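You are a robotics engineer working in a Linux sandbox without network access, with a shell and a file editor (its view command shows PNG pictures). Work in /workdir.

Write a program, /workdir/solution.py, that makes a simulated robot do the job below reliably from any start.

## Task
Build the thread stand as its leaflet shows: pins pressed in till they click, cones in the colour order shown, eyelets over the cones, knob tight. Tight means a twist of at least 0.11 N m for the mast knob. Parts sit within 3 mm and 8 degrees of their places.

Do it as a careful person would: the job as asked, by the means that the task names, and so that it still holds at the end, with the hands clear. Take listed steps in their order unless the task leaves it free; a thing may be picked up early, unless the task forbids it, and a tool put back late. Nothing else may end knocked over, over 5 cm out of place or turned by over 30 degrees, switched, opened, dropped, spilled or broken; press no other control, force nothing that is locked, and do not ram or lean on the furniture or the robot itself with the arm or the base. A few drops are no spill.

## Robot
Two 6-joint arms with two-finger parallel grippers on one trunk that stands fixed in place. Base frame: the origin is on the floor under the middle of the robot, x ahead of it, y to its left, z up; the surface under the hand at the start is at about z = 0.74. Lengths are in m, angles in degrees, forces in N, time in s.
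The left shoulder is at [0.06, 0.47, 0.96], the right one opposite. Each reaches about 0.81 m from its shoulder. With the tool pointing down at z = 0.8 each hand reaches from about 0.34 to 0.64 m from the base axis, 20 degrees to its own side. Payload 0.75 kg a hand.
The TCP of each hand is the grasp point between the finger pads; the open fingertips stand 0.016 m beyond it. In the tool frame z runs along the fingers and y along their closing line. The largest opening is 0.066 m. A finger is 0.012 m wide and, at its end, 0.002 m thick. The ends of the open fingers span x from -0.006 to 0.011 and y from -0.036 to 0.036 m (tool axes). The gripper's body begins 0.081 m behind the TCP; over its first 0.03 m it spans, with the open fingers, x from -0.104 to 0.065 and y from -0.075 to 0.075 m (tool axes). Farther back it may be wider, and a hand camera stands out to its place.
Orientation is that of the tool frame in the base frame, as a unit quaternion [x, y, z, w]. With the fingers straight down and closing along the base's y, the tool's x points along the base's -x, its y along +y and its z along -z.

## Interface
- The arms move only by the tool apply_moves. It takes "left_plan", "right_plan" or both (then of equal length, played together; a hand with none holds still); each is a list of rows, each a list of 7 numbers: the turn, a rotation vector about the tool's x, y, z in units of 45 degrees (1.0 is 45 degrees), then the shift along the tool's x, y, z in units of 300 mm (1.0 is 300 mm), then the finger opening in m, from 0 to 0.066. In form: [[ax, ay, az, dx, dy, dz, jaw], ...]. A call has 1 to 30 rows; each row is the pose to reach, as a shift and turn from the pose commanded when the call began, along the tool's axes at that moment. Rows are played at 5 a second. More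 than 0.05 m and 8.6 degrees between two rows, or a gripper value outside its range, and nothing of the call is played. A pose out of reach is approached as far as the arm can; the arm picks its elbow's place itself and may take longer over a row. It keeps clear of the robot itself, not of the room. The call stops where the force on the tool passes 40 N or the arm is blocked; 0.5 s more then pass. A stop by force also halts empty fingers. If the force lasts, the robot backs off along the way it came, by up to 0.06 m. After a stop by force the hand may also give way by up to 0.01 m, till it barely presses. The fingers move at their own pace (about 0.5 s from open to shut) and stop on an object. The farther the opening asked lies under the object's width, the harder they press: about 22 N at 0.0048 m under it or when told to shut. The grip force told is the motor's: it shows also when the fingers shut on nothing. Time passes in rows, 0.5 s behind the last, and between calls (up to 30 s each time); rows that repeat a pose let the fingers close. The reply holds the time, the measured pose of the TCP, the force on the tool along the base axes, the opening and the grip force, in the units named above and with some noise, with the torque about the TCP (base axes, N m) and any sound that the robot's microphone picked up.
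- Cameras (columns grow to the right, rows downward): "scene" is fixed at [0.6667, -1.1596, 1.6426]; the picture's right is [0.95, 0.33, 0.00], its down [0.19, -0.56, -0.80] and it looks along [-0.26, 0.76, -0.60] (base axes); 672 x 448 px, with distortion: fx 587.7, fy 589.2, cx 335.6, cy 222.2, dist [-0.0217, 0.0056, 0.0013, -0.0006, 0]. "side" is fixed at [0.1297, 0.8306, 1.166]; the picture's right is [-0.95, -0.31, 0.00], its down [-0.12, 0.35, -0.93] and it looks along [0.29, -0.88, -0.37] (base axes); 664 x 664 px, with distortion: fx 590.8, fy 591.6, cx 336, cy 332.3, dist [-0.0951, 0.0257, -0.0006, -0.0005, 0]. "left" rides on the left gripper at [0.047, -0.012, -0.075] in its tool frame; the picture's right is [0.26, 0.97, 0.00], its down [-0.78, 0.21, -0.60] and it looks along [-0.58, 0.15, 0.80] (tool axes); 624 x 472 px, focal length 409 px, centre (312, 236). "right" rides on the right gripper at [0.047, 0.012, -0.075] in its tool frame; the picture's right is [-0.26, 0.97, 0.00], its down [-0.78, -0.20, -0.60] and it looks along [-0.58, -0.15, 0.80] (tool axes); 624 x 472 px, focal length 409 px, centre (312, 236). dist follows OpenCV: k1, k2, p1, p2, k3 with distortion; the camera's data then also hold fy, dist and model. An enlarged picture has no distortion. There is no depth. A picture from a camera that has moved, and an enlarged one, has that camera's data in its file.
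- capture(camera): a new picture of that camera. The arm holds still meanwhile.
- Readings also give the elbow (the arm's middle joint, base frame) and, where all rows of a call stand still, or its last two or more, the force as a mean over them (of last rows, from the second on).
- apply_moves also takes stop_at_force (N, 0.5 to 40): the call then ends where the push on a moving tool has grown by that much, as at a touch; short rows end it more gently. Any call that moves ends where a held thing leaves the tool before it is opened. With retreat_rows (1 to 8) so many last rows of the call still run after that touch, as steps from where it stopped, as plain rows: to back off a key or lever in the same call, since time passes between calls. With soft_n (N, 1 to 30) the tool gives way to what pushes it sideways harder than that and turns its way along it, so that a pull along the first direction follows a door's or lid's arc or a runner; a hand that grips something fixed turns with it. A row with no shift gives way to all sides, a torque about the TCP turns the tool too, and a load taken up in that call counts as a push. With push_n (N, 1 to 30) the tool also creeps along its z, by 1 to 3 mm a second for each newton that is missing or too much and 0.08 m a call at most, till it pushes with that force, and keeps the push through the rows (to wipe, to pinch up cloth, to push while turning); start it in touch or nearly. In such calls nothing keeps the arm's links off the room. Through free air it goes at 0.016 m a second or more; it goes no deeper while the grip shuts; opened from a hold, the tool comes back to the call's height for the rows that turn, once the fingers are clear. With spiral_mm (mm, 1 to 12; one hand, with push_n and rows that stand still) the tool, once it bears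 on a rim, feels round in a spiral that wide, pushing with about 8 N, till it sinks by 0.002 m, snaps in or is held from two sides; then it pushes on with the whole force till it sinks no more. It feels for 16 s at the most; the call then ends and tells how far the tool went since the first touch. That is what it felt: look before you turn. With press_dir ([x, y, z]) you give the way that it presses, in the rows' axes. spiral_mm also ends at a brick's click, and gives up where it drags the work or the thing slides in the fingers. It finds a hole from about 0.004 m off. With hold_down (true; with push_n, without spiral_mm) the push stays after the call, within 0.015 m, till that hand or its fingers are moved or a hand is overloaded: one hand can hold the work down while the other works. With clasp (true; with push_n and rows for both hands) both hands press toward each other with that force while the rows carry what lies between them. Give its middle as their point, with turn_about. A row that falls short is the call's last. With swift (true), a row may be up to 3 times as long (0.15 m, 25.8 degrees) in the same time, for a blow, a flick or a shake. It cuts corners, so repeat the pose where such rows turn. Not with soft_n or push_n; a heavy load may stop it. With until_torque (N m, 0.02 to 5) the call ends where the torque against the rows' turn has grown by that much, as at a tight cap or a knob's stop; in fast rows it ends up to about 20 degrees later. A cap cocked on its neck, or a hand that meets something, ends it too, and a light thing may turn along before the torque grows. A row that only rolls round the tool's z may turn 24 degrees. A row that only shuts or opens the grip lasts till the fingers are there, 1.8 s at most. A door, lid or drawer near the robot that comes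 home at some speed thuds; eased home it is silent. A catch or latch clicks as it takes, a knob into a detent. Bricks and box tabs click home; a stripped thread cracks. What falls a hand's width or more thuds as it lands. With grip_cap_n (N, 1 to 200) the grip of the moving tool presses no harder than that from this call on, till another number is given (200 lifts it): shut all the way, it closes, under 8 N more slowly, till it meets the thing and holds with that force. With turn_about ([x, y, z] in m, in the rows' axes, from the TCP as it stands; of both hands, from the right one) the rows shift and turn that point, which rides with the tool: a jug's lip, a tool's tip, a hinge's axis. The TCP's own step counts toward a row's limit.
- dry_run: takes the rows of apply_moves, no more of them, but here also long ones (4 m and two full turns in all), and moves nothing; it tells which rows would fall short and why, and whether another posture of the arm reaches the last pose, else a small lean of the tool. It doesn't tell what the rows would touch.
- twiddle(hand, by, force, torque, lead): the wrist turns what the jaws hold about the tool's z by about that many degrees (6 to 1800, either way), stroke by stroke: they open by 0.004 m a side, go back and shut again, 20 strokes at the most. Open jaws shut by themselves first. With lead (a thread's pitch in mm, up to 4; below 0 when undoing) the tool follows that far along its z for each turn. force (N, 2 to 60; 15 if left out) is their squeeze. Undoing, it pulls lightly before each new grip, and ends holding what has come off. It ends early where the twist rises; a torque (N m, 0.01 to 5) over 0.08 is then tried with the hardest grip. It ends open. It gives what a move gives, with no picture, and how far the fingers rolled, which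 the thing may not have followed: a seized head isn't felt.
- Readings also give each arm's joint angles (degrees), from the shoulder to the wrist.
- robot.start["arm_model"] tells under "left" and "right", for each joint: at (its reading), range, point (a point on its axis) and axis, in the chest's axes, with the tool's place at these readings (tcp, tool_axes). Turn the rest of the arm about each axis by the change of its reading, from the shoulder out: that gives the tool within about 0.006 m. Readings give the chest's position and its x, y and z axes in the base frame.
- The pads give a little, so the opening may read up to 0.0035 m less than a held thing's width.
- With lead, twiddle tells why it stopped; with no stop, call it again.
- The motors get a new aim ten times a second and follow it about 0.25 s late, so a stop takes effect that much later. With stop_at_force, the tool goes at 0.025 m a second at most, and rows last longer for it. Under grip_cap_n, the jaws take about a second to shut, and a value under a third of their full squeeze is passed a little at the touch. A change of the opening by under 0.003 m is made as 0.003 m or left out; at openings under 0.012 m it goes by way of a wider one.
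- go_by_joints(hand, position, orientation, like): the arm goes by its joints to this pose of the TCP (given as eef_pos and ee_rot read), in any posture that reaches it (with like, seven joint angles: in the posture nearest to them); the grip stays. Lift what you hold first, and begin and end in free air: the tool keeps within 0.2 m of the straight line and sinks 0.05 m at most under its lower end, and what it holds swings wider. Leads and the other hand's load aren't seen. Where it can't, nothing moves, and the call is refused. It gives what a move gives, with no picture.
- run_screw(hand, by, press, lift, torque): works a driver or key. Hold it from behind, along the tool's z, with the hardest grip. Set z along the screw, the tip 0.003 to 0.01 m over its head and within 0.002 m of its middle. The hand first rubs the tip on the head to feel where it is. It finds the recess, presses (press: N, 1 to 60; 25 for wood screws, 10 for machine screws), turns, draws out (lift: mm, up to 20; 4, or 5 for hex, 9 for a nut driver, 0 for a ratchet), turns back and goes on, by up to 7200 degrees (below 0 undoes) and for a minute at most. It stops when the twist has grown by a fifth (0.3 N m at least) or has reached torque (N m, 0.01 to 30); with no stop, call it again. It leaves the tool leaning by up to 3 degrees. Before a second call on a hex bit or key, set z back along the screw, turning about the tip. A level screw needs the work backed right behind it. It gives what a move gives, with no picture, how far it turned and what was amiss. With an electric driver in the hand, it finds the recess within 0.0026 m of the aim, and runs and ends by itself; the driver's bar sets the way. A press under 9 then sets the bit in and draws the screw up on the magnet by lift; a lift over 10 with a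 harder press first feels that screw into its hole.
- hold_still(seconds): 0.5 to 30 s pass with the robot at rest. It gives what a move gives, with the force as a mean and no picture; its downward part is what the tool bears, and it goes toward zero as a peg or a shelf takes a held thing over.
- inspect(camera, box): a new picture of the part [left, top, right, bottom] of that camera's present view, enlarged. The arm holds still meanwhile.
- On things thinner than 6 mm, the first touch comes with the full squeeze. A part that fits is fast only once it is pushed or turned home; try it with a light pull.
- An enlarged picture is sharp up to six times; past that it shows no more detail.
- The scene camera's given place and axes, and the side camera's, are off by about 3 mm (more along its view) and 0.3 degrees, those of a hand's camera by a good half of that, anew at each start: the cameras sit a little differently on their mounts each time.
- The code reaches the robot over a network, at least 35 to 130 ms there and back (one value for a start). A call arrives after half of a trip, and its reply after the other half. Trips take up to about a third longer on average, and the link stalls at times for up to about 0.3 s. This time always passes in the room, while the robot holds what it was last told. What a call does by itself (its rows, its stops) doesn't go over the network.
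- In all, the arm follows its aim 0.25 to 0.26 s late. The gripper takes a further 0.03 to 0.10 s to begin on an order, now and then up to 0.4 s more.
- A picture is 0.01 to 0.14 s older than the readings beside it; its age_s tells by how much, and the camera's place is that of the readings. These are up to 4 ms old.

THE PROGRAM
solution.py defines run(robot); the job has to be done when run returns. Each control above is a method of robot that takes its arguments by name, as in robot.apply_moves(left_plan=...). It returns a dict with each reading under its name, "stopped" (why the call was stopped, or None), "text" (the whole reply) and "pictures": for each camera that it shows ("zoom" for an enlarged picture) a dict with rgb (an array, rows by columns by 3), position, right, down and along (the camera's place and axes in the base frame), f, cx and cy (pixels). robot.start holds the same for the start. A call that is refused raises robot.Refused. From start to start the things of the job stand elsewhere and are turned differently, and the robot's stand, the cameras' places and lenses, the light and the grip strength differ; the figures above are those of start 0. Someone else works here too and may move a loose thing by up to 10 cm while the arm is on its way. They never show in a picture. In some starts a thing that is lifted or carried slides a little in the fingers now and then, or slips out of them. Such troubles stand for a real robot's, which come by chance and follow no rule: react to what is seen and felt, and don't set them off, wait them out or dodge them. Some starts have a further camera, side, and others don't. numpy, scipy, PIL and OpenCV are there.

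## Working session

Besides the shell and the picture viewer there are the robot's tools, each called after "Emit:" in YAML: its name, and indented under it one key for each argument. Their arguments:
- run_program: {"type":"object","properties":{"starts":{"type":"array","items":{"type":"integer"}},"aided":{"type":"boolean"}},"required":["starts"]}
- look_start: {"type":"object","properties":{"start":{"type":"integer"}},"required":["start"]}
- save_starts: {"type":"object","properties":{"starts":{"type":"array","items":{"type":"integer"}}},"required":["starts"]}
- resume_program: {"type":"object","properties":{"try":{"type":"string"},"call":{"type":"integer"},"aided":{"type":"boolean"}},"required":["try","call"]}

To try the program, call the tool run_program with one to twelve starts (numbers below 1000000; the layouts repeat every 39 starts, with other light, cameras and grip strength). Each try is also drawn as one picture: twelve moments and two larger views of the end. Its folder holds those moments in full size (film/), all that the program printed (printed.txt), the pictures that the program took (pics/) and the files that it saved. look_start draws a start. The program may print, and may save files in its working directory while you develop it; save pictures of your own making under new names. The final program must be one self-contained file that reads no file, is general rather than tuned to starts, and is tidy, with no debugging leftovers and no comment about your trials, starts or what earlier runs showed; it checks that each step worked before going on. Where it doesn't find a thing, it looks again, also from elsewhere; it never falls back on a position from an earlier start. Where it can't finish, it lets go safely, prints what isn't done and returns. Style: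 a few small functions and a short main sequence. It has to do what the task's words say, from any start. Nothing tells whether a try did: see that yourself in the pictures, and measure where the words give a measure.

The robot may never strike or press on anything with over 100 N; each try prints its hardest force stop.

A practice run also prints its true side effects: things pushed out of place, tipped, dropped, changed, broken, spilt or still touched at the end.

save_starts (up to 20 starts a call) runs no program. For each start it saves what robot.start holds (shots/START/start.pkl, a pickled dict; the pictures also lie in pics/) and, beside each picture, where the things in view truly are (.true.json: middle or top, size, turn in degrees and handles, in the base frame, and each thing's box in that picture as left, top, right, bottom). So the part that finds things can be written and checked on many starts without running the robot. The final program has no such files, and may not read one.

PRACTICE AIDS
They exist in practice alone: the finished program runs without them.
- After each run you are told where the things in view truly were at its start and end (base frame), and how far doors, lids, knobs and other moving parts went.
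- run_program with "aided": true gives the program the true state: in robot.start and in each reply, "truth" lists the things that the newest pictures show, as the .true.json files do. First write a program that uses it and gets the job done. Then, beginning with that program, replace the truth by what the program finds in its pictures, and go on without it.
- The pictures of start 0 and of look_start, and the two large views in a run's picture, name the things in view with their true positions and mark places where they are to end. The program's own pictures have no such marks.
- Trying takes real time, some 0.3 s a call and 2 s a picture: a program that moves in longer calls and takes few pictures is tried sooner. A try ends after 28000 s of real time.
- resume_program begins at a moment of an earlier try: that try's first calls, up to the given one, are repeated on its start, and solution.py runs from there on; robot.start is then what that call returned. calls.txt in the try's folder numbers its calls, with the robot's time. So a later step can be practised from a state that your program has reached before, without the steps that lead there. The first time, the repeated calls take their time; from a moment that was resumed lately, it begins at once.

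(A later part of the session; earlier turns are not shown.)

```bash
cd /workdir && cat src/i_job.py && cat build.py
```

```text
# -------------------------------------------------------------------- knob

KNOB_HOLDS = np.array([pose for pose, _ in grips((4, 0, 8), (41, 48, 54))])
BAR_LEVEL, KNOB_LEVEL, THREAD = 200, 212, 6


def sweep(knob):
    """The arm, and its tool poses round the knob's axis, that give the longest clockwise stroke."""
    turns, sweeps = HANDLING[KNOB].turns, []
    for arm in knob.cell.arms:
        for hold, costs in zip(KNOB_HOLDS, rate(arm, knob, shift(knob.point()), .01, KNOB_HOLDS, skip=[knob])):
            for first in range(len(turns)):
                order = first - np.arange(len(turns))
                sweeps.append((arm, turns[order[:np.isfinite(costs[order]).argmin()][1:-2]] @ hold))
    return max(sweeps, key=lambda way: len(way[1]))


def swing_to(arm, knob, tools, first, half=.04):
    """Swings the open fingers round the knob to one of the tool poses, and measures the knob there."""
    now = norm(tools[:, :3, :3] - arm.pose()[:3, :3], axis=(1, 2)).argmin()
    way = np.linspace(now, first - 1, abs(now - first + 1) + 1).round().astype(int)
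    q = solve(arm.root(), shift(knob.point()) @ tools)
    arm.follow((q[way], .9), (q[[first]], .1))
    knob.loosen((.2, .2, .4, .2, .2, 0))
    look([arm], knob, knob.point(), half)


def wind(arm, knob, tools, squeeze, **limit):
    """Takes the knob at the first tool pose, turns it through the others and lets go; tells whether it resisted."""
    start = shift(knob.point()) @ tools[0]
    if norm((start - arm.pose())[:3, 3]) > 2 * MM:
        arm.settle(start, (1.2 * MM, 2 * MM))
    arm.grip(0, grip_cap_n=squeeze)
    SHOW(arm, 'wind from', start)  # dev
    if arm.gap < .7 * HANDLING[KNOB].width:
        raise Trouble('the knob was missed')
    axis = knob.point() + ((arm.pose() - start)[2, 3] - 1.5 * MM) * Z
    turned = arm.follow((solve(arm.root(), shift(axis) @ tools), .6 if limit else 1), free=False, **limit)
    SHOW(arm, f'wound {limit} h {(knob.local()[2, 3] / MM - KNOB_LEVEL):.1f} skew {skew(knob.cell) / DEG:.1f}', shift(axis) @ tools[-1])  # dev
    arm.grip(opening(knob, .016))
    return not turned


def skew(cell):
    return heading((inv(cell.base.pose()) @ cell.bar.pose())[:3, 0])


def screw_down(arm, knob, tools):
    """Runs the knob down with a light grip, then turns it with a hard one until it has resisted twice."""
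    strokes, turns, stops = 90 / (len(tools) - 2), min(knob.local()[2, 3] / MM - KNOB_LEVEL, THREAD), 0
    for _ in range(int((turns - .6) * strokes)):
        swing_to(arm, knob, tools, 1)
        wind(arm, knob, tools[1:], 12)
    for _ in range(int(THREAD * strokes)):
        swing_to(arm, knob, tools, 1)
        resisted = wind(arm, knob, tools[1:9] if stops else tools[1:], 200, until_torque=.19 if stops else .1)
        stops = (stops + 1) * resisted
        if stops > 1 and knob.local()[2, 3] < (KNOB_LEVEL + 3) * MM:
            return
    raise Trouble('the knob does not get tight')


def turn_home(arm, knob, tools):
    """Screws the knob tight, then eases the bar, which it drags along, back over the cones."""
    if len(tools) < 7:
        raise Trouble('no room to turn the knob')
    arm.jaw = opening(knob, .016)
    go(arm, shift(knob.point()) @ tools[0] @ shift(-.05 * Z))
    look([arm], knob, knob.point(), .04)
    arm.slide(shift(knob.point()) @ tools[0], .3)
    screw_down(arm, knob, tools)
    for _ in range(3):
        swing_to(arm, knob, tools, 4, .12)
        if abs(error := skew(knob.cell)) < 1.5 * DEG:
            break
        wind(arm, knob, spin(2, np.linspace(0, -.7 * error, 4)) @ tools[4], 5, until_torque=.05)
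    print('SKEW', error / DEG, 'h', knob.local()[2, 3] / MM - KNOB_LEVEL)  # dev
    arm.slide(arm.pose() @ shift(-.05 * Z), .5)


def tighten(knob):
    """Turns the knob home; after a mishap finds it, sets it on the mast again if it fell, and tries anew."""
    seat = knob.seat
    for _ in range(3):
        arm, tools = sweep(knob)
        try:
            return turn_home(arm, knob, tools)
        except Trouble as trouble:
            print(f'Trying again: {trouble}.')
            MISHAP(arm, knob)  # dev
            knob.placed = False
            recover(arm, knob, seat)
        if knob.seat is not seat:
            install([knob], seat)
        knob.placed = True
    raise Trouble('the knob does not get tight')


# --------------------------------------------------------------------- job

def read_colours(cell, views):
    """Sorts the cones from left to right, as in the leaflet's drawing of the stand from above."""
    rings = (np.outer(-74 - 34.5 * np.arange(4), Y)[:, None] + 38 * Z + 7 * np.roll(around(16), 1, 1)) * MM
    if np.isnan(inks := tones_on(views, cell.leaflet, rings)).any():
        raise Trouble('the colour order cannot be read')
    cell.cones = max(permutations(cell.cones), key=lambda cones: (inks * [cone.shape.paint for cone in cones]).sum())
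    print('Colour order:', ', '.join(cone.name for cone in cell.cones))


def steps(cell):
    """The leaflet's steps: the things to choose from, and the seat. What they would wall in is moved out first."""
    base, mast, order = cell.base, cell.mast, (1, 2, 0, 3)
    for thing in (cell.bobbin, cell.knob):
        if (np.abs(thing.point() - base.point((80, 0, 0)))[:2] < (.12, .22)).all() and (way := aside(thing)):
            yield [thing], way.seat
    for y in ROW:
        yield cell.pins, Seat(base, (0, y, 3.6), 18.4, 7, 1.5, DRAWN_IN, clicks=True)
    pins = sorted(cell.pins, key=lambda pin: -pin.point()[1])
    for k in order:
        yield cell.pads, Seat(pins[k], (0, 0, 18.4), 85, 45, 1)
    for k in order:
        yield cell.holders, Seat(pins[k], (0, 0, 26.4), 77, 30, 1)
    yield [cell.bobbin], Seat(base, PEG, 18, 10, .5)
    yield [mast], Seat(base, SOCKET - 18 * Z, 18, 1, 1.5, CORNER_FIRST)
    for k in order:
        yield [cell.cones[k]], Seat(pins[k], (0, 0, 26.4), 77, 3, 2)
    yield [cell.bar], Seat(mast, (0, 0, BAR_LEVEL), 24, 2, .5)
    yield [cell.knob], Seat(mast, (0, 0, KNOB_LEVEL + THREAD), THREAD, 1, .7)


def stand_clear(cell):
    """Sets down what a hand still holds and takes both hands away."""
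    for arm in cell.arms:
        with suppress(Trouble, cell.robot.Refused):
            if arm.held and (way := aside(arm.held)):
                put(arm, way.thing, way.seat)
        with suppress(Trouble, cell.robot.Refused):
            arm.grip(max(arm.jaw, arm.gap + .01))
            park(arm)


def run(robot):
    cell = Cell(robot)
    try:
        read_colours(cell, survey(cell))
        for things, seat in steps(cell):
            install(things, seat)
        tighten(cell.knob)
        print('The thread stand is built.')
    except Exception as trouble:
        CRASH(trouble)  # dev
        left = [thing.name for thing in cell.loose if not thing.placed]
        print(f'Stopped: {trouble}. Not done:', ', '.join(left + ['tightening the knob']))
    stand_clear(cell)
import sys, glob
final = sys.argv[1] == 'final'
text = ''.join(open(f).read() for f in sorted(glob.glob('/workdir/src/?_*.py')))
if final:
    text = ''.join(l for l in text.splitlines(True) if not l.rstrip().endswith('# dev'))
else:
    text += '\n\n' + open('/workdir/src/dev.py').read()
    for f in sys.argv[1:]:
        if f != 'dev': text += '\n\n' + open(f).read()
open('/workdir/solution.py', 'w').write(text)
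compile(text, 'solution.py', 'exec'); print(len(text.splitlines()), 'lines')
```

```bash
cd /workdir && cat src/g_grasp.py && cat src/dev.py
```

```text
# ------------------------------------------------------------------ grasps

def grips(at, tilts, anchor=FINGERTIP, azimuth=0, cost=0):
    """Tool poses in a part's frame that bring a point of the fingers to a point given in mm, and their costs."""
    return [(pointing(np.array(at) * MM, azimuth * DEG, tilt * DEG) @ shift(4 * MM * X * (tilt < 0) - anchor),
             cost + 3 * (tilt < 0)) for tilt in tilts]


def handling(width, force, likeness, tilts, *choices):
    """A part's width in mm, its squeeze in N, the turn that leaves it the same, the tilts at which it rests, its grips."""
    poses, costs = map(np.array, zip(*sum(choices, [])))
    turns = spin(2, np.arange(0, 360, likeness) * DEG)
    return SimpleNamespace(width=width * MM, force=force, turns=turns, tilts=tilts, grips=poses, costs=costs)


LOW_TILTS, LIFT = (12, 24, 33, 41, 48, -32), .045
HANDLING = {
    PIN: handling(8, 200, 12, [90, 73, 0], grips((0, 0, 52), (28, 37, 46, 55), FINGER_PAD), grips((0, 0, 64), (62, 70), cost=.5),
                  *(grips((0, 0, z), (62, -40, -55), cost=5) for z in (35, 80)), grips((0, 0, 92), [-75], cost=6),
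                  *(grips((0, 0, z), (90, -110, -125, -140), cost=6) for z in (15, 52, 88))),
    PAD: handling(58, 5, 8, [0], grips((0, 0, 4.4), LOW_TILTS), grips((0, 0, 4.4), [54], cost=2)),
    HOLDER: handling(39, 15, 8, [0, 97.6, 180], grips((0, 0, 22), LOW_TILTS, FINGER_PAD),
                     grips((0, 0, 24), (52, 58), cost=.5), grips((0, 0, 20), (70, 85, -110, -128), FINGER_PAD, cost=3)),
    BOBBIN: handling(21, 12, 4, [0, 90], grips((0, 0, 4.4), (*LOW_TILTS, 37)), grips((0, 0, 4.4), (55, 90), cost=3)),
    MAST: handling(12, 200, 90, [90], grips((0, 0, 140), (28, 37, 46, 55), FINGER_PAD),
                   grips((0, 0, 110), (62, 70), cost=.5), grips((0, 0, 110), (50, -50, -65), cost=4),
                   *(grips((0, 0, z), (90, 115, -65, -115), cost=7) for z in (45, 170))),
    BAR: handling(18, 200, 360, [0], *(grips((0, y, 4.6), tilts, azimuth=azimuth, cost=(y / 45) ** 2 + extra)
                                       for y in (0, -24, 24, -66, 66, -95, 95) for azimuth in (90, -90)
                                       for tilts, extra in [(LOW_TILTS, 0), ([54], 1)])),
    KNOB: handling(24, 15, 4, [0, 90], grips((0, 0, 6.5), LOW_TILTS), grips((0, 0, 8), (55, 90), cost=3)),
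    **dict.fromkeys(CONES.values(), handling(45, 15, 12, [0, 94.5], grips((0, 0, 86), (*LOW_TILTS, 56), FINGER_PAD),
                                             grips((0, 0, 62), (50, 65, 85, -110), FINGER_PAD, cost=3)))}


# Ways into a seat's mouth, as steps of height in mm, lean in degrees and offset in mm.
STRAIGHT = [(3, 0, 0)]
DRAWN_IN = [(3, 0, 1.5), (-2, 0, 1.5), (-4, 0, -4)]
CORNER_FIRST = [(3, 12, 5), (-4, 12, 5), (-5, 12, -5), (-7, 0, -3)]


class Seat:
    """A place for a part on a parent thing. In mm: where, over what depth they mate and how far above it's let go."""

    def __init__(self, parent, at, depth=0, drop=0, play=3, way=STRAIGHT, turned=np.eye(4), clicks=False):
        self.parent, self.local = parent, shift(np.array(at) * MM) @ turned
        self.depth, self.drop, self.play, self.clicks = depth * MM, drop * MM, play * MM, clicks
        self.way, self.lean = way, way[0][1]

    def pose(self, height=0.):
        return shift(height * Z) @ self.parent.pose() @ self.local

    def approach(self, arm, height, lean=0, offset=0):
        """A pose over the seat, set off away from the arm, or along the diagonal on which a square part leans."""
        pose = self.pose(height)
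        way = unit(X + Y * np.sign(arm.shoulder) if self.lean else (pose[:3, 3] - arm.shoulder) * (X + Y))
        return pose @ twist(np.r_[offset * MM * way, lean * DEG * np.cross(way, Z)])


Way = namedtuple('Way', 'cost thing arm grip seat')


def opening(thing, spare):
    return min(HANDLING[thing.shape].width + spare, OPEN)


def lift(thing):
    """How far a thing has to be lifted to come free."""
    return max(LIFT, (thing.seat.pose(thing.seat.depth + .015) - thing.pose())[2, 3] if thing.seat else 0)


def rate(arm, thing, pose, rise, holds=None, spare=.016, skip=()):
    """What it costs to hold a thing at a pose, by grip and turn; infinite where the arm can't come, lift and leave."""
    ways = HANDLING[thing.shape]
    holds = ways.grips if holds is None else holds
    tools = pose @ ways.turns @ holds[:, None]
    stops = np.stack([shift(k * rise * Z) @ tools for k in (0, .5, 1)] + [tools @ shift(-k * Z) for k in (.025, .05)], 2)
    q = solve(arm.root(), stops)
    margins = np.minimum(q - LOWEST, HIGHEST - q).min(2)
    costs = np.exp(-np.maximum(margins, 0) / (8 * DEG)) @ [1, 1, 2, 1, 1, 1] + .25 * q[:, :, 0, 3] ** 2 + .3 * tools[..., 2, 2]
    fine = (margins > 1.5 * DEG).all(-1) & (np.ptp(q, axis=2).max(-1) < 45 * DEG) & (tools[..., 2, 2] < -.2)
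    if fine.any():
        gap, radii = gaps(arm, q[fine], opening(thing, spare), skip, loaded=False)
        costs[fine] += .03 * (np.maximum(1 - gap / np.minimum(3 * radii, .018), 0) ** 2).sum((1, 2))
        fine[fine] = (gap > np.minimum(.3 * radii - .5 * MM, 3 * MM)).all((1, 2))
    return np.where(fine, costs + .3, np.inf)


def rate_seat(arm, thing, seat, holds=None):
    costs = rate(arm, thing, seat.pose(seat.drop), seat.depth - seat.drop + .015, holds, .006, [thing])
    if seat.lean:
        costs += rate(arm, thing, seat.approach(arm, seat.depth, seat.lean), .015, holds, 0, [thing]) / 3
    return costs


def free_spots(thing, rest, count):
    """Some seats on the table before the base, with room round a thing that rests there."""
    cell = thing.cell
    seats = [Seat(cell.rest, (x, y, 0), drop=7 * (thing.shape in RODS), turned=rest)
             for x in (-100, -140, -180) for y in range(-200, 201, 40)]
    outlines = carry(np.array([seat.pose() for seat in seats]), thing.shape.edges[::7, 0])
    on_table = carry(inv(cell.rest.pose()), outlines)[..., 0].min(1) > TABLE_EDGE
    room = np.minimum(cell.vacant(outlines, thing).min(1), .04) * on_table
    merit = room - .05 * np.abs(outlines[..., 1].mean(1)) + cell.random.uniform(0, .004, len(seats))
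    return [seats[k] for k in np.argsort(-merit)[:count] if room[k] > .015]


def relays(thing):
    """Places where a thing may be left for the other hand or for another grip."""
    cell, shape, tipped = thing.cell, thing.shape, thing.pose()[2, 2] < .7
    holes = [Seat(cell.base, at - 13 * Z, 13, 2, 1.5, DRAWN_IN) for at in HOLES if shape is PIN]
    holes = [seat for seat in holes if min(norm(pin.point() - seat.pose()[:3, 3]) for pin in cell.pins) > .02]
    rests = [spin(2, turn * DEG) @ shape.resting(tilt) for tilt in HANDLING[shape].tilts[:(shape is not PIN) + int(tipped)]
             for turn in range(0, 360, 360 if shape.round and not tilt else 45)]
    return holes + [seat for rest in rests for seat in free_spots(thing, rest, 10 if len(rests) == 1 else 3)]


def options(thing, seat, onward=0):
    """Ways to bring a thing to a seat."""
    for arm in thing.cell.arms:
        if thing.parent is arm:
            yield Way(rate_seat(arm, thing, seat, inv(thing.local())[None]).min() + onward, thing, arm, None, seat)
        elif not (arm.held or arm.other.held):
            costs = rate_seat(arm, thing, seat).min(1) + onward
            if np.isfinite(costs).any():
                ways = HANDLING[thing.shape]
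                cannot_lay_down = thing.ends_unknown & (ways.grips[:, 2, 2] < -.55)
                costs += rate(arm, thing, thing.pose(), lift(thing)).min(1) + ways.costs + 8 * cannot_lay_down
            yield Way(costs.min(), thing, arm, costs.argmin(), seat)


def cheapest(ways):
    return min((way for way in ways if np.isfinite(way.cost)), key=lambda way: way.cost, default=None)


def aside(thing):
    """The easiest way to bring a thing to a relay, if there is one."""
    return cheapest(way for seat in relays(thing) for way in options(thing, seat))


def toward(things, goal):
    """The best way to bring one of these things to the goal, or to a relay on the way there, if there is one."""
    ways, cell = [way for thing in things for way in options(thing, goal)], goal.parent.cell
    if all(way.cost > 4 for way in ways):
        last = [rate_seat(arm, things[0], goal).min(1) + HANDLING[things[0].shape].costs for arm in cell.arms]
        thing = min(things, key=lambda thing: norm(thing.point() - cell.base.point((-100, 0, 0))))
        for seat in relays(thing) if np.isfinite(last).any() else []:
            onward = min((rate_seat(arm, thing, seat).min(1) + cost).min() for arm, cost in zip(cell.arms, last))
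            ways += options(thing, seat, min(onward, 50) + 3)
    return cheapest(ways)


def plan(things, goal):
    """The next move toward a goal: that of one of these things, or of a neighbour that stands in their way."""
    if way := toward(things, goal):
        return way
    cell, ends = goal.parent.cell, [things[0].point(), goal.pose()[:3, 3]]
    others = [other for other in cell.loose if not other.placed and other not in things]
    for other in sorted(others, key=lambda other: other.distance(ends).min())[:5]:
        cell.things.remove(other)
        without = toward(things, goal)
        cell.things.append(other)
        if without and (way := aside(other)):
            return way
    raise Trouble(f'no way to bring the {things[0].name} to its place')
# development hooks (never part of the final file)
import pickle, os, time
np.set_printoptions(precision=3, suppress=True, linewidth=170)
_st = dict(n=0, last=None, lag=[], save=True, verbose=True)
def TRACE(view, uv, met, w): _st['last'] = (view, uv, met, w)
def NOTE(thing, share, change, after, least):
    last, _st['last'] = _st['last'], None
    if last is None or change is None:
        if _st['verbose']: print('   fit', thing.name, 'not in view')
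        return
    view, uv, met, w = last; _st['n'] += 1
    if _st['verbose']: print(f"   fit {_st['n']} {view.arm.side[0]} {thing.name} share {share:.2f} n {len(uv)} w {norm(w):.1f} d {(change[:3]/MM).round(1)} {(change[3:]/DEG).round(1)} sd {(np.sqrt(np.diag(after))/np.repeat([MM,DEG],3)).round(2)}", '' if share >= least else 'FAIL')
    if _st['save']:
        im = view.rgb[..., ::-1].copy()
        for p, m in zip(uv, met): cv2.circle(im, (int(p[0]*16), int(p[1]*16)), 14, (0, 255, 0) if m > .5 else (0, 0, 255), -1, cv2.LINE_AA, 4)
        cv2.putText(im, f"{_st['n']} {thing.name} {share:.2f}", (4, 465), 0, .7, (0, 255, 255), 2)
        os.makedirs('fits', exist_ok=True); cv2.imwrite(f"fits/{_st['n']:03d}.jpg", im)
def LAG(arm, wanted, ways, ok): pass
def SHOW(arm, tag='', goal=None):
    r = arm.reply; T = arm.pose()
    print(f"{r['time_s']:.1f} {arm.side[0]} {tag} p {(T[:3,3]/MM).round(1)}", '' if goal is None else f"err {((T-goal)[:3,3]/MM).round(1)} {(untwist(T@inv(goal))[3:]/DEG).round(1)}", 'F', arm.force, 'M', r[arm.side+'_moment'], 'gap', arm.gap, r[arm.side+'_finger_force'], r['stopped'] or '', {k: v for k, v in r.items() if not k.startswith(('left', 'right', 'chest')) and k not in ('text', 'pictures', 'truth', 'time_s', 'stopped')} or '')
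def TRUTH(reply, name): return [t for t in reply.get('truth', []) if name in t['name']]
def FIXED(robot, cam, P, half):
    pic = robot.start['pictures'][cam] if cam in robot.start.get('pictures', {}) else robot.capture(camera=cam)['pictures'][cam]
    Q = carry(inv(camera_pose(pic)), np.array([P], float))[0]; u, v = Q[:2]/Q[2]*pic['f']+[pic['cx'], pic['cy']]
    H, W = pic['rgb'].shape[:2]; k = half*pic['f']/Q[2]
    return robot.inspect(camera=cam, box=[float(x) for x in (max(0, u-k*W/H), max(0, v-k), min(W, u+k*W/H), min(H, v+k))])
import builtins
_log = open('log.txt', 'w') if 'runs' in os.getcwd() else None
def print(*a, **k):
    builtins.print(*a, **k, file=_log, flush=True) if _log else builtins.print(*a, **k)
def SIGHT(kept):
    if _st['verbose']: print('   sightings', [np.round(k, 3).tolist() for k in kept[:7]])
def ADOPT(thing, outcomes):
    if _st.get('adopt', True): print('   adopt', thing.name, [(round(float(o[0]), 2), ((o[1][:2, 3] + o[3][thing.slots][:2]) / MM).round().astype(int).tolist()) for o in outcomes[1:]])
def PLAN(cost, thing, arm, grip, seat, goal):
    _st['plan'] = cost; g = None if grip is None else HANDLING[thing.shape].grips[grip]
    if _st.get('plans', True): print(f"PLAN {thing.name} at {(thing.point()/MM).round()} {arm.side} cost {cost:.1f}", '' if g is None else f"tilt {np.arctan2(-g[2,0],-g[2,2])/DEG:.0f} off {g[1,3]/MM:.0f}", 'goal' if seat is goal else 'relay', (seat.local[:3,3]/MM).round())
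def WATCH(arm, merit, d): print(f'   watch {arm.side} merit {merit:.2f} az {heading(d)/DEG:.0f} el {np.arcsin(unit(d)[2])/DEG:.0f} dist {norm(d):.2f}')
def WHERE(thing, seat):
    slots = np.union1d(thing.ancestry(), seat.parent.ancestry()); T, _, S = thing.belief.predict(lambda x: inv(seat.parent.pose(x) @ seat.local) @ thing.pose(x), slots)
    R = T[:3, :3]; print('   where', thing.name, (T[:3, 3]/MM).round(1), 'lean', (T[:2, 2]/DEG).round(1), 'yaw', round(heading(T[:3, 0])/DEG, 1), 'sd', (np.sqrt(np.diag(R@S[:3, :3]@R.T))/MM).round(2), 'own', (thing.belief.x[thing.slots]/np.repeat([MM, DEG], 3)).round(1))
def SEE(cell, tag, P):
    if _st.get('see'):
        cam = 'side' if 'side' in _st.get('cams', ()) else 'scene'; r = FIXED(cell.robot, cam, P, .07); _st['n'] += 1
        im = r['pictures']['zoom']['rgb'][..., ::-1].copy(); cv2.putText(im, f"{_st['n']} {tag}", (4, 25), 0, .8, (0, 255, 255), 2); os.makedirs('see', exist_ok=True); cv2.imwrite(f"see/{_st['n']:03d}.jpg", im)
def MISHAP(arm, thing):
    SHOW(arm, 'MISHAP ' + thing.name); print('   believed', (thing.point()/MM).round(), 'text:', arm.reply['text'][:300].replace('\n', ' '))
    r = arm.robot.capture(camera='scene'); print('   truth', [(t['name'], t.get('centre'), t.get('size'), t.get('yaw')) for t in r.get('truth', []) if thing.name.split()[-1] in t['name']])
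    _st['n'] += 1; os.makedirs('see', exist_ok=True); cv2.imwrite(f"see/{_st['n']:04d}_mishap.jpg", r['pictures']['scene']['rgb'][..., ::-1])
    if 'save_state' in globals(): save_state(arm.cell, f"mishap{_st['n']}")
def LOCATE(thing, shares, share, counts):
    _st.setdefault('located', []).append((thing.name, share, counts.sum()))
    if _st.get('locate', True): print('   locate', thing.name, np.round(shares, 2), counts.round(), 'own', (thing.belief.x[thing.slots]/np.repeat([MM, DEG], 3)).round(1))
def LOOK(arms, thing, point, half):
    if _st.get('record') and 'dump' in globals():
        os.makedirs('looks', exist_ok=True); dump(thing.cell, f"looks/{_st['calls']}", (thing.cell, arms, thing, point, half)); print('   LOOK', _st['calls'], thing.name)
def CRASH(t):
    if type(t).__name__ == 'Done': raise t
    if not isinstance(t, Trouble):
        import traceback; print('Trying CRASH', traceback.format_exc())
```

```bash
cd /workdir && grep -n "" runs/057_start49/log.txt | tail -130 | cut -c1-220
```

```text
538:1459.8 r lower 1.6 p [ 575.3 -443.2  890.7] err [0.1 0.5 1.6] [ 0.3 -0.   0.1] F [ 2.1 -0.8  2.5] M [-0.03, 0.08, 0.0] gap 0.0281 0.0  
539:1460.6 r lower -0.6 p [ 576.  -443.2  888.5] err [ 0.8  0.5 -0.6] [ 0.1 -0.3 -0.2] F [2.3 0.5 1.6] M [0.08, 0.1, 0.01] gap 0.0281 0.2  
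540:1461.5 r gripped p [ 575.9 -443.2  888.1]  F [ 1.79 -0.7   2.34] M [-0.19, -0.02, -0.08] gap 0.0112 30.1  
541:1462.7 r ease 37.7 p [ 576.7 -443.6  895.3] err [  0.8  -0.4 -37.7] [-0.1  0.1 -0.1] F [ 4.6 -1.6 -3.2] M [0.09, 0.01, 0.07] gap 0.0112 30.3  
542:1464.1 r ease 28.5 p [ 576.3 -443.2  904.6] err [  0.4   0.1 -28.5] [-0.  -0.2 -0.2] F [ 1.8 -0.8 -3.6] M [-0.06, -0.14, -0.07] gap 0.0112 29.8  
543:1465.2 r ease 21.1 p [ 575.8 -443.1  912. ] err [ -0.1   0.2 -21.1] [-0.  -0.1  0. ] F [ 2.3 -0.7 -2.8] M [-0.05, -0.15, -0.01] gap 0.0112 30.0  
544:1466.4 r ease 14.3 p [ 575.5 -443.2  918.7] err [ -0.4  -0.  -14.3] [0.1 0.2 0. ] F [ 0.   1.1 -4.5] M [0.01, -0.13, -0.01] gap 0.0112 29.7  
545:1467.6 r ease 7.7 p [ 575.1 -442.9  925.4] err [-0.8  0.3 -7.7] [ 0.1  0.2 -0.3] F [ 0.4 -1.2 -3.4] M [-0.01, -0.15, -0.05] gap 0.0112 30.2  
546:1468.5 r ease 3.0 p [ 575.3 -443.1  930. ] err [-0.7  0.1 -3. ] [ 0.   0.2 -0.1] F [ 0.9 -0.2 -4.7] M [-0.02, -0.14, 0.0] gap 0.0112 29.9  
547:   locate rack [0.96] [62.] own [-9.7 -0.3 -0.3 -0.   0.2 -1.1]
548:   watch left merit 2.29 az 155 el 15 dist 0.25
549:   LOOK 861 mast
550:   locate base [0.58 0.89 0.55 0.  ] [132.  80.  50.   2.] own [-23.7 -64.6  -0.1   0.1  -0.1  -4. ]
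551:   locate base [0.58 0.89 0.55 0.  ] [132.  80.  50.   2.] own [-23.7 -64.6  -0.1   0.1  -0.1  -4. ]
552:   locate base [0.61 0.89 0.55 0.  ] [132.  80.  50.   2.] own [-23.8 -64.5  -0.1   0.1  -0.1  -4. ]
553:   locate base [0.58 0.89 0.55 0.  ] [132.  80.  50.   2.] own [-23.8 -64.5  -0.1   0.1  -0.1  -4. ]
554:   locate mast [0.77 0.65 0.76 0.  ] [174. 108.  50.  55.] own [ 2.6  0.3  2.3  0.1 -0.1  1.2]
555:   locate mast [0.79 0.64 0.92 0.47] [174. 108.  50.  55.] own [ 1.6 -0.2  2.7  0.7  0.2  1. ]
556:   watch left merit 1.65 az 87 el 30 dist 0.31
557:   where mast [-3.8  0.  29. ] lean [-8.   8.8] yaw 88.2 sd [0.24 0.18 0.17] own [ 1.6 -0.2  2.7  0.7  0.2  1. ]
558:   where mast [-4.8  0.5 29.2] lean [-7.9  8.7] yaw 88.1 sd [0.17 0.16 0.16] own [ 1.3 -0.   1.6  0.8  0.2  1.1]
559:1496.7 r settle p [526.5   0.  905.6] err [ 0.1 -0.6 -4. ] [-0.1  0.1 -0.2] F [2.3 0.3 1.9] M [-0.05, 0.12, -0.02] gap 0.0112 30.1  
560:1498.5 r settle p [526.7   0.8 908.3] err [ 0.3  0.2 -1.4] [ 0.1 -0.  -0. ] F [3.  1.3 0.9] M [-0.06, 0.1, 0.01] gap 0.0112 29.7  
561:1508.6 r lower 3.8 p [544.1 -16.6 905.4] err [-0.4  1.   3.8] [-0.  -0.1  0.3] F [-11.4  -6.   -2. ] M [0.06, -0.05, -0.01] gap 0.0112 29.9  
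562:1509.5 r lower 3.0 p [544.9 -16.3 904.7] err [0.4 1.3 3. ] [ 0.2  0.1 -0.1] F [9.3 5.4 4.3] M [-0.22, 0.21, 0.06] gap 0.0112 30.2  
563:1510.5 r lower -3.2 p [543.8 -18.4 898.4] err [-0.7 -0.8 -3.2] [-0.4  0.1  0.2] F [11.1  8.2 -1.5] M [0.16, 0.04, 0.01] gap 0.0112 29.6  
564:   LOOK 876 mast
565:   locate base [0.68 0.98 0.   0.  ] [222.  61.  64.  12.] own [-22.4 -64.2  -0.1   0.1  -0.1  -3.9]
566:   locate base [0.68 0.98 0.   0.  ] [222.  61.  64.  12.] own [-22.4 -64.2  -0.1   0.1  -0.1  -3.9]
567:   locate base [0.66 0.98 0.   0.  ] [222.  61.  64.  12.] own [-22.3 -64.2  -0.1   0.1  -0.1  -3.9]
568:   locate base [0.67 0.98 0.   0.  ] [222.  61.  64.  12.] own [-22.4 -64.2  -0.1   0.1  -0.1  -3.9]
569:   locate mast [0.93 0.68 0.72 0.68] [125. 107.  67.  71.] own [ 2.5 -0.3  0.5  0.3 -1.4  0.6]
570:   watch left merit 2.29 az -172 el 24 dist 0.26
571:   where mast [-0.2 -0.5  6.2] lean [-0.  -1.1] yaw 90.8 sd [0.17 1.19 2.11] own [ 2.5 -0.3  0.5  0.3 -1.4  0.6]
572:   where mast [-0.2 -0.   6.4] lean [-0. -1.] yaw 90.9 sd [0.15 0.18 1.44] own [ 1.9 -0.3  0.6  0.3 -1.3  0.6]
573:1522.6 r lower 2.1 p [544.7 -16.6 894.7] err [ 0.1 -0.3  2.1] [ 0.1  0.1 -0. ] F [-10.2  -7.8  -0.3] M [-0.04, 0.08, 0.03] gap 0.0112 29.7  
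574:1523.4 r lower 1.0 p [544.5 -16.  893.6] err [-0.1  0.3  1. ] [-0.   0.1  0.1] F [1.  0.1 0.6] M [0.01, 0.13, -0.02] gap 0.0112 30.1  
575:1524.4 r eased p [544.1 -16.2 893.9] err [-0.5  0.1  1.3] [-0.1  0.1  0.1] F [-5.3 -2.6 -2.8] M [-0.02, -0.14, -0.05] gap 0.0112 30.3  
576:   LOOK 888 mast
577:   locate base [0.78 0.81 0.   0.85] [131.  59.   0.  23.] own [-22.6 -64.6  -0.1   0.1  -0.1  -4. ]
578:   locate mast [0.64 0.7  0.83 0.62] [213. 251.  97.  96.] own [ 0.  -0.1  2.6  0.1  0.1 -2.8]
579:   locate mast [0.68 0.55 0.95 0.64] [213. 251.  97.  96.] own [-0.2 -0.1  0.5  0.1  0.1  0.9]
580:   locate mast [0.65 0.61 0.86 0.58] [213. 251.  97.  96.] own [-0.1 -0.2  6.4  0.   0.1 -2.8]
581:   locate mast [0.   0.47 0.63 0.77] [213. 251.  97.  96.] own [-0.5 -0.7  5.8  3.7 -0.  -2.7]
582:   where mast [ 0.  -0.1  2.6] lean [ 0.1 -0.1] yaw -2.8 sd [0.26 0.17 0.69] own [ 0.  -0.1  2.6  0.1  0.1 -2.8]
583:STATE s5 call 894
584:STEP 6 guide bar cpu 472 wall 2456
585:PLAN guide bar at [359. 248. 740.] right cost 3.8 tilt 41 off -72 goal [  0.   0. 200.]
586:   LOOK 895 guide bar
587:   locate base [0.8 0. ] [27.  0.] own [-23.1 -64.6  -0.1   0.1  -0.1  -3.9]
588:   locate guide bar [0.84 0.7 ] [205. 201.] own [ 0.5 -0.7  0.1  0.2  0.  -0.2]
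589:1548.9 r settle p [352.9 179.5 773.6] err [4.9 1.6 2.2] [ 0.2 -0.6 -0.2] F [-4.8 -8.2  1.9] M [-0.11, 0.07, 0.0] gap 0.0343 0.0  
590:1550.5 r settle p [348.2 178.2 771.3] err [ 0.3  0.3 -0.1] [ 0.2  0.1 -0.1] F [-4.5 -9.4  3.1] M [-0.03, 0.11, 0.04] gap 0.0343 0.1  
591:1551.8 r lower 5.3 p [348.5 180.  764.3] err [0.6 2.1 5.3] [ 0.8 -0.2  0.1] F [-1.   0.2  2.1] M [-0.1, 0.05, 0.0] gap 0.0343 0.0  
592:1552.9 r lower 2.8 p [348.9 178.6 761.8] err [1.  0.7 2.8] [ 0.3 -0.2 -0. ] F [-3.7 -7.3  1.5] M [0.06, -0.06, 0.03] gap 0.0343 0.1  
593:1553.7 r lower 1.8 p [348.8 177.9 760.7] err [ 0.8 -0.1  1.8] [ 0.  -0.2 -0. ] F [-4.2 -8.6  2.8] M [0.05, -0.07, 0.04] gap 0.0343 0.0  
594:1554.5 r lower -0.7 p [347.7 177.4 758.3] err [-0.3 -0.5 -0.7] [-0.1 -0.   0.1] F [-2.2 -4.4  2.6] M [0.06, 0.05, -0.07] gap 0.0343 0.0  
595:1555.4 r gripped p [347.2 177.  757.8]  F [-3.79 -7.6   3.26] M [0.21, -0.09, -0.11] gap 0.0172 30.6  
596:   watch left merit 2.52 az 172 el 24 dist 0.22
597:   LOOK 907 guide bar
598:   locate mast [0.64 0.78 0.6  0.  ] [244.  96.  72.   0.] own [-0.2  0.1  0.  -0.   0.1 -0.5]
599:   locate mast [0.61 0.86 0.63 0.  ] [244.  96.  72.   0.] own [-0.1  0.1  0.   0.1  0.1  0.1]
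600:   locate mast [0.67 0.55 0.52 0.  ] [244.  96.  72.   0.] own [ 7.3 -0.3  0.  -0.5 -4.2 -2.1]
601:   locate mast [0.56 0.   0.65 0.  ] [244.  96.  72.   0.] own [ 0.6  0.9 -0.   0.3  1.1  1.1]
602:   locate guide bar [0.82 0.87 0.94 0.95] [151.  85. 131.  45.] own [-0.7  0.1 -0.2 -0.6 -0.6  0.2]
603:   where guide bar [ 4.7 -4.1 34.5] lean [1.  0.1] yaw -0.2 sd [0.19 0.18 0.31] own [-0.7  0.1 -0.2 -0.6 -0.6  0.2]
604:1570.5 r settle p [544.7 -87.8 982.9] err [ 0.7  0.9 -7.1] [ 0.2  1.1 -0.2] F [-2.5 -1.7  3.3] M [0.3, 0.0, -0.15] gap 0.0172 30.2  
605:1572.3 r settle p [542.4 -89.4 986.9] err [-1.6 -0.7 -3.1] [-0.8 -0.2  0.4] F [2.5 1.6 1.7] M [-0.1, 0.12, 0.0] gap 0.0172 30.4  
606:1574.0 r settle p [543.9 -88.6 986.7] err [-0.1  0.1 -3.3] [-0.2  0.1  0.2] F [4.2 1.  1.5] M [-0.13, 0.1, 0.04] gap 0.0172 30.1  
607:1575.8 r settle p [542.3 -90.2 988.9] err [-1.7 -1.5 -1.2] [-0.2  0.2  0.3] F [-7.2 -4.  -3. ] M [-0.1, -0.06, -0.06] gap 0.0172 30.0  
608:1577.0 r lower 3.6 p [543.9 -88.6 982.7] err [-0.   0.1  3.6] [ 0.1 -0.   0. ] F [-0.3 -0.2  2.1] M [-0.07, 0.12, 0.03] gap 0.0172 30.0  
609:1577.8 r lower 3.3 p [543.9 -88.6 982.4] err [-0.   0.1  3.3] [ 0.  -0.2  0.3] F [ 0.8 -0.6  1.1] M [-0.08, 0.07, -0.02] gap 0.0172 29.3  
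610:1578.5 r lower 0.6 p [544.1 -88.6 979.6] err [0.1 0.1 0.6] [-0.  -0.1  0. ] F [2.7 0.6 1.8] M [-0.05, 0.14, 0.01] gap 0.0172 30.2  
611:   LOOK 918 guide bar
612:   locate mast [0.69 0.82 0.65 0.  ] [219.  85.  78.   0.] own [-0.4  0.2  0.1  0.1  0.2 -2.2]
613:   locate guide bar [0.78 0.88 0.97 0.97] [180.  84. 129.  65.] own [-0.8 -0.1 -0.7 -0.5 -2.1  0.4]
614:   where guide bar [ 0.8  0.3 18.7] lean [ 0.  -1.3] yaw 2.0 sd [0.2  0.17 0.28] own [-0.8 -0.1 -0.7 -0.5 -2.1  0.4]
615:1582.0 r lower 9.0 p [542.5 -87.1 973.5] err [1.7 1.4 9. ] [ 0.4 -0.7  0. ] F [9.7 4.6 0. ] M [0.05, 0.06, 0.09] gap 0.0172 30.4  
616:1583.1 r lower 7.1 p [542.6 -85.7 971.6] err [1.8 2.8 7.1] [ 1.  -0.6 -0.2] F [5.1 3.1 5.8] M [0.22, 0.08, 0.01] gap 0.0172 30.1  
617:1584.1 r lower 6.3 p [541.4 -85.9 970.8] err [0.5 2.5 6.3] [ 0.8 -0.4  0.1] F [4.2 0.4 6.4] M [0.24, 0.11, -0.02] gap 0.0172 30.1  
618:1585.1 r lower 5.4 p [541.9 -87.1 969.9] err [1.1 1.4 5.4] [ 0.5 -0.3 -0.2] F [-0.6  0.2  4.6] M [0.37, -0.07, -0.01] gap 0.0172 30.5  
619:1585.8 r eased p [541.  -87.6 969.7] err [0.2 0.8 5.2] [ 0.3 -0.1 -0.2] F [-2.1 -1.9 -2.8] M [-0.01, 0.01, 0.02] gap 0.0172 30.0  
620:   LOOK 928 guide bar
621:   locate mast [0.71 0.71 0.58 0.  ] [232.  87. 115.   7.] own [-0.5  0.2  0.1  0.1  0.2 -3.8]
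622:   locate mast [0.61 0.64 0.64 0.  ] [232.  87. 115.   7.] own [-0.5  0.3  0.1  0.2  0.3  1.2]
623:   locate mast [0.67 0.76 0.67 0.  ] [232.  87. 115.   7.] own [-1.2 -0.3 -0.1 -0.1  0.3 -3.5]
624:   locate mast [0.64 0.58 0.66 0.  ] [232.  87. 115.   7.] own [-0.5  1.5 -0.2  0.5  0.2  0.7]
625:   locate guide bar [0.8  0.88 0.96 1.  ] [168.  83. 105.  31.] own [-1.2 -0.6 -1.  -0.4 -5.2  0.4]
626:   where guide bar [ 2.7  1.1 29.7] lean [-0.7 -3.3] yaw 1.4 sd [0.21 0.17 0.26] own [-1.2 -0.6 -1.  -0.4 -5.2  0.4]
627:1591.6 r settle p [539.6 -85.2 983.2] err [ 1.5  2.2 10.7] [ 1.3 -0.7 -0.3] F [-2.4 -3.   3.1] M [0.25, -0.04, -0.15] gap 0.0172 30.0  
628:1593.4 r settle p [538.9 -86.8 976.4] err [0.8 0.6 3.9] [ 0.1 -0.4 -0.4] F [2.1 0.  5.6] M [0.27, 0.05, -0.01] gap 0.0172 29.5  
629:1595.2 r settle p [538.2 -86.4 973.3] err [0.1 1.  0.8] [0.2 0.1 0.1] F [3.1 0.6 5.5] M [0.22, 0.08, -0.03] gap 0.0172 30.1  
630:1596.9 r settle p [537.8 -86.5 971.2] err [-0.3  0.8 -1.3] [-0.   0.2  0. ] F [4.  0.7 3.7] M [0.24, 0.08, -0.02] gap 0.0172 30.5  
631:1598.1 r lower 4.9 p [537.1 -86.5 969.2] err [-1.   0.9  4.9] [ 0.2 -0.1  0.1] F [8.5 5.3 4.2] M [0.25, 0.03, -0.01] gap 0.0172 30.5  
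632:1599.1 r lower 2.6 p [538.2 -87.8 966.9] err [ 0.1 -0.4  2.6] [-0.1 -0.5  0. ] F [0.8 0.  4.9] M [0.29, 0.09, 0.01] gap 0.0172 30.3  
633:1599.9 r lower 1.0 p [537.8 -87.6 965.2] err [-0.3 -0.3  1. ] [-0.3 -0.1  0.1] F [-1.2 -0.4  1.5] M [0.09, 0.06, 0.05] gap 0.0172 29.4  
634:1600.7 r eased p [537.7 -87.7 965.2] err [-0.4 -0.4  0.9] [-0.3 -0.1  0.2] F [2.6 1.7 3. ] M [0.22, -0.03, -0.09] gap 0.0172 30.2  
635:   LOOK 940 guide bar
636:   locate mast [0.53 0.61 0.42 0.  ] [176.  56.  70.  17.] own [-0.6  0.3  0.1 -0.  -0.3 -5.8]
637:   locate mast [0.56 0.42 0.52 0.  ] [176.  56.  70.  17.] own [-0.6  0.4  0.1 -0.1  0.6 -1.1]
638:   locate mast [0.59 0.84 0.53 0.  ] [176.  56.  70.  17.] own [ 7.9 -0.5 -0.1 -0.3 -3.3 -4. ]
639:   locate mast [0.6  0.84 0.51 0.  ] [176.  56.  70.  17.] own [ 8.1  0.5 -0.  -0.  -3.3 -4.2]
640:   locate guide bar [0.83 0.92 0.94 0.96] [207.  77. 124.  65.] own [ -2.2  -0.   -1.1  -0.4 -21.7   0.3]
641:   where guide bar [ 0.7 -1.6 21.5] lean [  0.9 -16.1] yaw 2.3 sd [0.22 0.17 0.25] own [ -2.2  -0.   -1.1  -0.4 -21.7   0.3]
642:   LOOK 945 guide bar
643:   locate mast [0.63 0.7  0.58 0.  ] [159.  78.  83.   0.] own [-0.3  0.2  0.1  0.2 -0.7 -7.5]
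644:   locate mast [0.63 0.68 0.58 0.  ] [159.  78.  83.   0.] own [-0.3  0.2  0.1  0.  -0.8 -4.9]
645:   locate mast [0.61 0.7  0.5  0.  ] [159.  78.  83.   0.] own [ 1.1 -1.3 -0.2 -0.4 -1.1 -5.4]
646:   locate mast [0.64 0.48 0.71 0.  ] [159.  78.  83.   0.] own [ 5.4  0.6  0.   0.1 -2.2  2. ]
647:   locate guide bar [0.75 0.76 0.92 0.6 ] [193.  64. 126.  69.] own [  1.3  -0.1  -1.6  -0.4 -27.5   0.4]
648:   where guide bar [-1.4 -2.3 22.6] lean [ 0.8 -5.3] yaw 1.9 sd [0.24 0.16 0.24] own [  1.3  -0.1  -1.6  -0.4 -27.5   0.4]
649:Trying again: the guide bar has turned in the fingers.
650:1608.6 r MISHAP guide bar p [532.4 -83.  979.7]  F [-9.7 -6.4 -0.2] M [0.18, -0.13, 0.05] gap 0.0172 29.8  
651:   believed [539. -19. 967.] text: time_s: 1608.6 left_eef_pos: [0.4382, -0.0072, 1.0275] left_ee_rot: [0.085, 0.932, -0.082, 0.341] left_contact_force: [0.6, 0.7, -0.2] left_moment: [0.04, -0.01, -0.03] left_finger_
652:   truth [('guide bar', [0.518, -0.015, 0.973], [0.28, 0.076, 0.012], -96.0)]
653:STATE mishap3835 call 950
654:1614.5 r ease 40.8 p [532.2 -84.4 983.9] err [ -0.2  -1.4 -40.8] [-0.8  0.5  0.2] F [2.5 0.6 1.1] M [-0.09, 0.07, 0.08] gap 0.0172 30.4  
655:1616.8 r ease 40.8 p [533.4 -84.7 975.2] err [  1.   -1.7 -49.5] [-1.6  1.4 -0.1] F [ 0.9  0.2 -2.3] M [-0.08, 0.11, 0.02] gap 0.0172 30.1  
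656:1629.6 r ease 40.0 p [532.  -84.6 984.7] err [ -0.4  -1.6 -40. ] [-0.9  0.5 -0.2] F [ 2.1  1.  -1.9] M [0.03, -0.08, 0.1] gap 0.0172 29.2  
657:1653.2 r ease 23.7 p [ 531.3  -84.4 1001. ] err [ -1.1  -1.4 -23.7] [ 0.1 -0.9 -0.1] F [2.3 1.9 1.2] M [-0.13, -0.02, 0.09] gap 0.0172 29.7  
658:1656.5 r ease 9.0 p [ 525.2  -88.4 1015.7] err [-7.3 -5.4 -9. ] [-0.2 -0.8  0.7] F [6.4 3.9 3.9] M [-0.06, -0.07, 0.03] gap 0.0172 29.6  
659:1659.3 r ease 6.9 p [ 522.4  -90.5 1017.8] err [-10.   -7.5  -6.9] [-0.7  0.1  0.3] F [-2.7 -2.2 -4.6] M [-0.03, 0.09, 0.06] gap 0.0172 30.2  
660:1660.9 r ease 6.9 p [ 523.   -90.8 1016.4] err [-9.5 -7.8 -8.3] [-0.7 -0.1  0.3] F [-5.1 -3.4 -4.9] M [-0.13, 0.04, -0.04] gap 0.0172 30.2  
661:1666.7 r ease 6.9 p [ 525.   -89.2 1015.4] err [-7.5 -6.2 -9.3] [-0.5 -0.3  0.2] F [-1.6 -2.  -0.7] M [-0.04, -0.08, 0.02] gap 0.0172 29.9  
662:1670.0 r ease 6.9 p [ 524.5  -89.  1011.6] err [ -7.9  -6.  -13.1] [-0.8  0.3 -0.2] F [ 2.4  0.5 -3.1] M [-0.07, 0.09, -0.04] gap 0.0172 29.4  
663:1673.2 r ease 6.8 p [ 523.8  -88.5 1017.8] err [-8.7 -5.5 -6.8] [-0.3 -0.2 -0.1] F [ 1.6  1.1 -2.7] M [-0.04, 0.07, -0.02] gap 0.0172 30.2  
664:   locate base [0.63 0.84 0.88 0.73] [256. 205. 173. 165.] own [-23.6 -64.8  -0.1   0.   -0.1  -4.1]
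665:   locate rack [0.65 0.88 0.   0.  ] [126. 114.   0.   0.] own [-9.7 -1.1 -0.3 -0.1  0.2 -1.3]
666:Trying FAILED STEP no way to bring the guide bar to its place
667:Stopped: no way to bring the guide bar to its place. Not done: pin, pin, felt pad, felt pad, cone holder, cone holder, cone holder, cone holder, pink cone, red cone, purple cone, cream cone, bobbin, guide bar, knob, 
```

```bash
cd /workdir && grep -n -A4 "^MAST\|^BAR\|^KNOB" src/b_shapes.py; ls tools exp; ls runs | head -80; for d in runs/05[567]_*; do echo "$d $(grep -h 'PLAN guide bar' $d/log.txt | awk '{print $(NF-10), $(NF-9),$(NF-8),$(NF-7),$(NF-6),$(NF-5),$(NF-4),$(NF-3)}' | tr '\n' ';') $(grep -c 'Trying again: the guide' $d/log.txt)"; done
```

```text
116:MAST = Shape(block((-5.8, -5.8, 0), (5.8, 5.8, 199), ANY), block((-4, -4, 199), (4, 4, 211), ANY, foot=False),
117-             lathe([(3, 211), (3, 222.8), (1.8, 224)], ANY, foot=False))
118-RODS = (PIN, MAST)
119-CONES = {'pink': cone((.08, .38, -.2)), 'red': cone((-.56, 1.23, -.16)), 'purple': cone((-.32, .33, -.69)),
120-         'cream': cone((.22, .02, .05))}
121:BAR = Shape(block((-9, -140, 0), (9, 140, 12), ANY), hole((0, 0, 12), 4.3, square=True),
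122-            *(block((-53, y - 4, 0), (-9, y + 4, 4.4), ANY) for y in ROW),
123-            *(lathe([(6.7, 0), (6.7, 4.8)], -COOL, (-60, y, 0)) for y in ROW), paint=(.26, -.02, -.065))
124:KNOB = Shape(lathe([(12.1, 3.2), (12.1, 13.6)], DARK), hole((0, 0, 13.8), 3.2, tint=ANY), paint=(-.85, -.04, -.1))
125-LEAFLET = Shape((block((0, -210, 0), (.1, 210, 297), ANY)[0], block((0, -210, 0), (90, 210, 297), ANY)[1], []))
126-TABLETOP = Shape(block((0, 0, -1), (1, 1, 1), ANY))
127-PLATFORM = Shape(block((-400, -900, 0), (158, 900, 842), ANY))
128-UNSEEN = Shape(block((450, -700, 0), (850, 700, 250), ANY), block((200, -700, 0), (850, 700, 120), ANY))
exp:
common.py
e1.py
e10.py
e11.py
e12.py
e13.py
e14.py
e15.py
e16.py
e2.py
e3.py
e4.py
e5.py
e6.py
e7.py
e8.py
e9.py
full.py
part.py
r.py
short.py
whole.py
whole2.py

tools:
__pycache__
an1.py
an10.py
an11.py
an12.py
an13.py
an14.py
an15.py
an16.py
an17.py
an18.py
an19.py
an2.py
an20.py
an21.py
an22.py
an23.py
an24.py
an25.py
an26.py
an27.py
an28.py
an29.py
an3.py
an30.py
an31.py
an32.py
an33.py
an34.py
an35.py
an36.py
an37.py
an38.py
an39.py
an4.py
an41.py
an5.py
an6.py
an7.py
an8.py
an9.py
brief.sh
cam.py
dev.py
feas.py
fits.sh
kin.py
lib.py
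log.sh
mock.py
mon.sh
mont.py
off.py
plates.json
plates.py
plot.py
plot2.py
pv.py
replay.py
shapefit.py
step.sh
sub.py
summ.sh
truth.py
vis.py
003_start4
004_start4
005_start4
006_start4
007_start4
008_start4
009_start4
010_start4
011_start1
011_start2
011_start3
011_start5
012_start2
012_start3
013_start4
014_start4
015_start4
016_start0
016_start1
016_start11
016_start12
016_start20
016_start22
016_start23
016_start3
016_start37
016_start5
017_start2
017_start23
017_start3
017_start4
017_start6
017_start7
017_start8
017_start9
018_start4
019_start4
020_start4
021_start4
022_start4
023_start4
024_start4
025_start4
026_start4
027_start4
028_start4
029_start4
030_start4
031_start4
032_start4
033_start4
034_start4
035_start4
036_start4
037_start0
037_start19
037_start2
037_start23
037_start28
037_start3
037_start34
037_start7
038_start0
039_start0
040_start0
041_start0
042_start0
043_start1
043_start11
043_start14
043_start16
043_start20
043_start23
043_start28
043_start36
043_start38
043_start5
043_start8
043_start9
044_start20
runs/055_start78 cost 2.3 tilt 48 off -31 goal [; 0
runs/055_start79 cost 1.4 tilt 48 off 7 goal [; 0
runs/055_start81 left cost 5.9 tilt 41 off 30 relay;cost 2.4 tilt 48 off -31 goal [; 0
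runs/055_start82 cost 1.1 tilt 41 off 6 goal [; 0
runs/055_start83 cost 4.3 tilt 48 off 73 goal [; 0
runs/055_start86 left cost 4.3 tilt 12 off -2 relay;cost 2.0 tilt 48 off -31 goal [; 0
runs/055_start87 cost 3.6 tilt 48 off 73 goal [; 0
runs/055_start89 cost 4.5 tilt 48 off 73 goal [; 0
runs/055_start90 cost 1.6 tilt 48 off 31 goal [; 0
runs/055_start92 cost 0.5 tilt 12 off -2 goal [; 0
runs/055_start94 cost 4.8 tilt 41 off 72 goal [; 0
runs/055_start97 cost 1.2 tilt 33 off 28 goal [; 0
runs/056_start101 cost 1.3 tilt 41 off 6 goal [; 0
runs/056_start106 cost 3.4 tilt 48 off 73 goal [; 0
runs/056_start115 cost 1.0 tilt 41 off 6 goal [; 0
runs/056_start116 left cost 6.0 tilt 12 off -2 relay;right cost 6.1 tilt 24 off -1 relay;right cost 5.8 tilt 24 off -1 relay;right cost 5.8 tilt 24 off -1 relay;right cost 5.8 tilt 24 off -1 relay;right cost 5.8 tilt 24 off -1 relay;left cost 5.8 tilt 24 off 1 relay;left cost 5.8 tilt 12 off -2 relay;right cost 5.7 tilt 12 off 2 relay;right cost 5.5 tilt 12 off 2 relay; 0
runs/056_start123  0
runs/056_start124 cost 1.0 tilt 24 off 1 goal [; 0
runs/056_start127 cost 3.1 tilt 48 off 31 goal [; 0
runs/056_start132 cost 3.5 tilt -32 off 9 goal [; 0
runs/056_start134 cost 1.0 tilt 24 off 1 goal [; 0
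runs/056_start135 cost 3.8 tilt 48 off 73 goal [; 0
runs/056_start137 cost 2.3 tilt 48 off 31 goal [; 0
runs/056_start138  0
runs/057_start10 cost 3.8 tilt 41 off -72 goal [; 0
runs/057_start14 cost 0.5 tilt 12 off -2 goal [;499. 112. 1008.] left cost 0.2 goal [;cost 0.4 tilt 24 off 1 goal [;498. 124. 1125.] left cost 0.1 goal [;cost 0.4 tilt 12 off -2 goal [;502. 124. 1032.] left cost 0.1 goal [;cost 0.4 tilt 12 off -2 goal [;502. 135. 1053.] left cost 0.1 goal [;cost 0.4 tilt 12 off -2 goal [;503. 135. 1068.] left cost 0.1 goal [; 0
runs/057_start15 cost 3.6 tilt -32 off 9 goal [; 0
runs/057_start21  0
runs/057_start28 cost 3.9 tilt 48 off 73 goal [; 0
runs/057_start38 cost 35.3 tilt 54 off 75 goal [; 0
runs/057_start45 cost 1.2 tilt 33 off 28 goal [; 0
runs/057_start49 cost 3.8 tilt 41 off -72 goal [; 1
runs/057_start6  0
runs/057_start60 cost 1.3 tilt 33 off 28 goal [; 0
runs/057_start7 cost 2.8 tilt 12 off 64 goal [; 0
runs/057_start77  0
```

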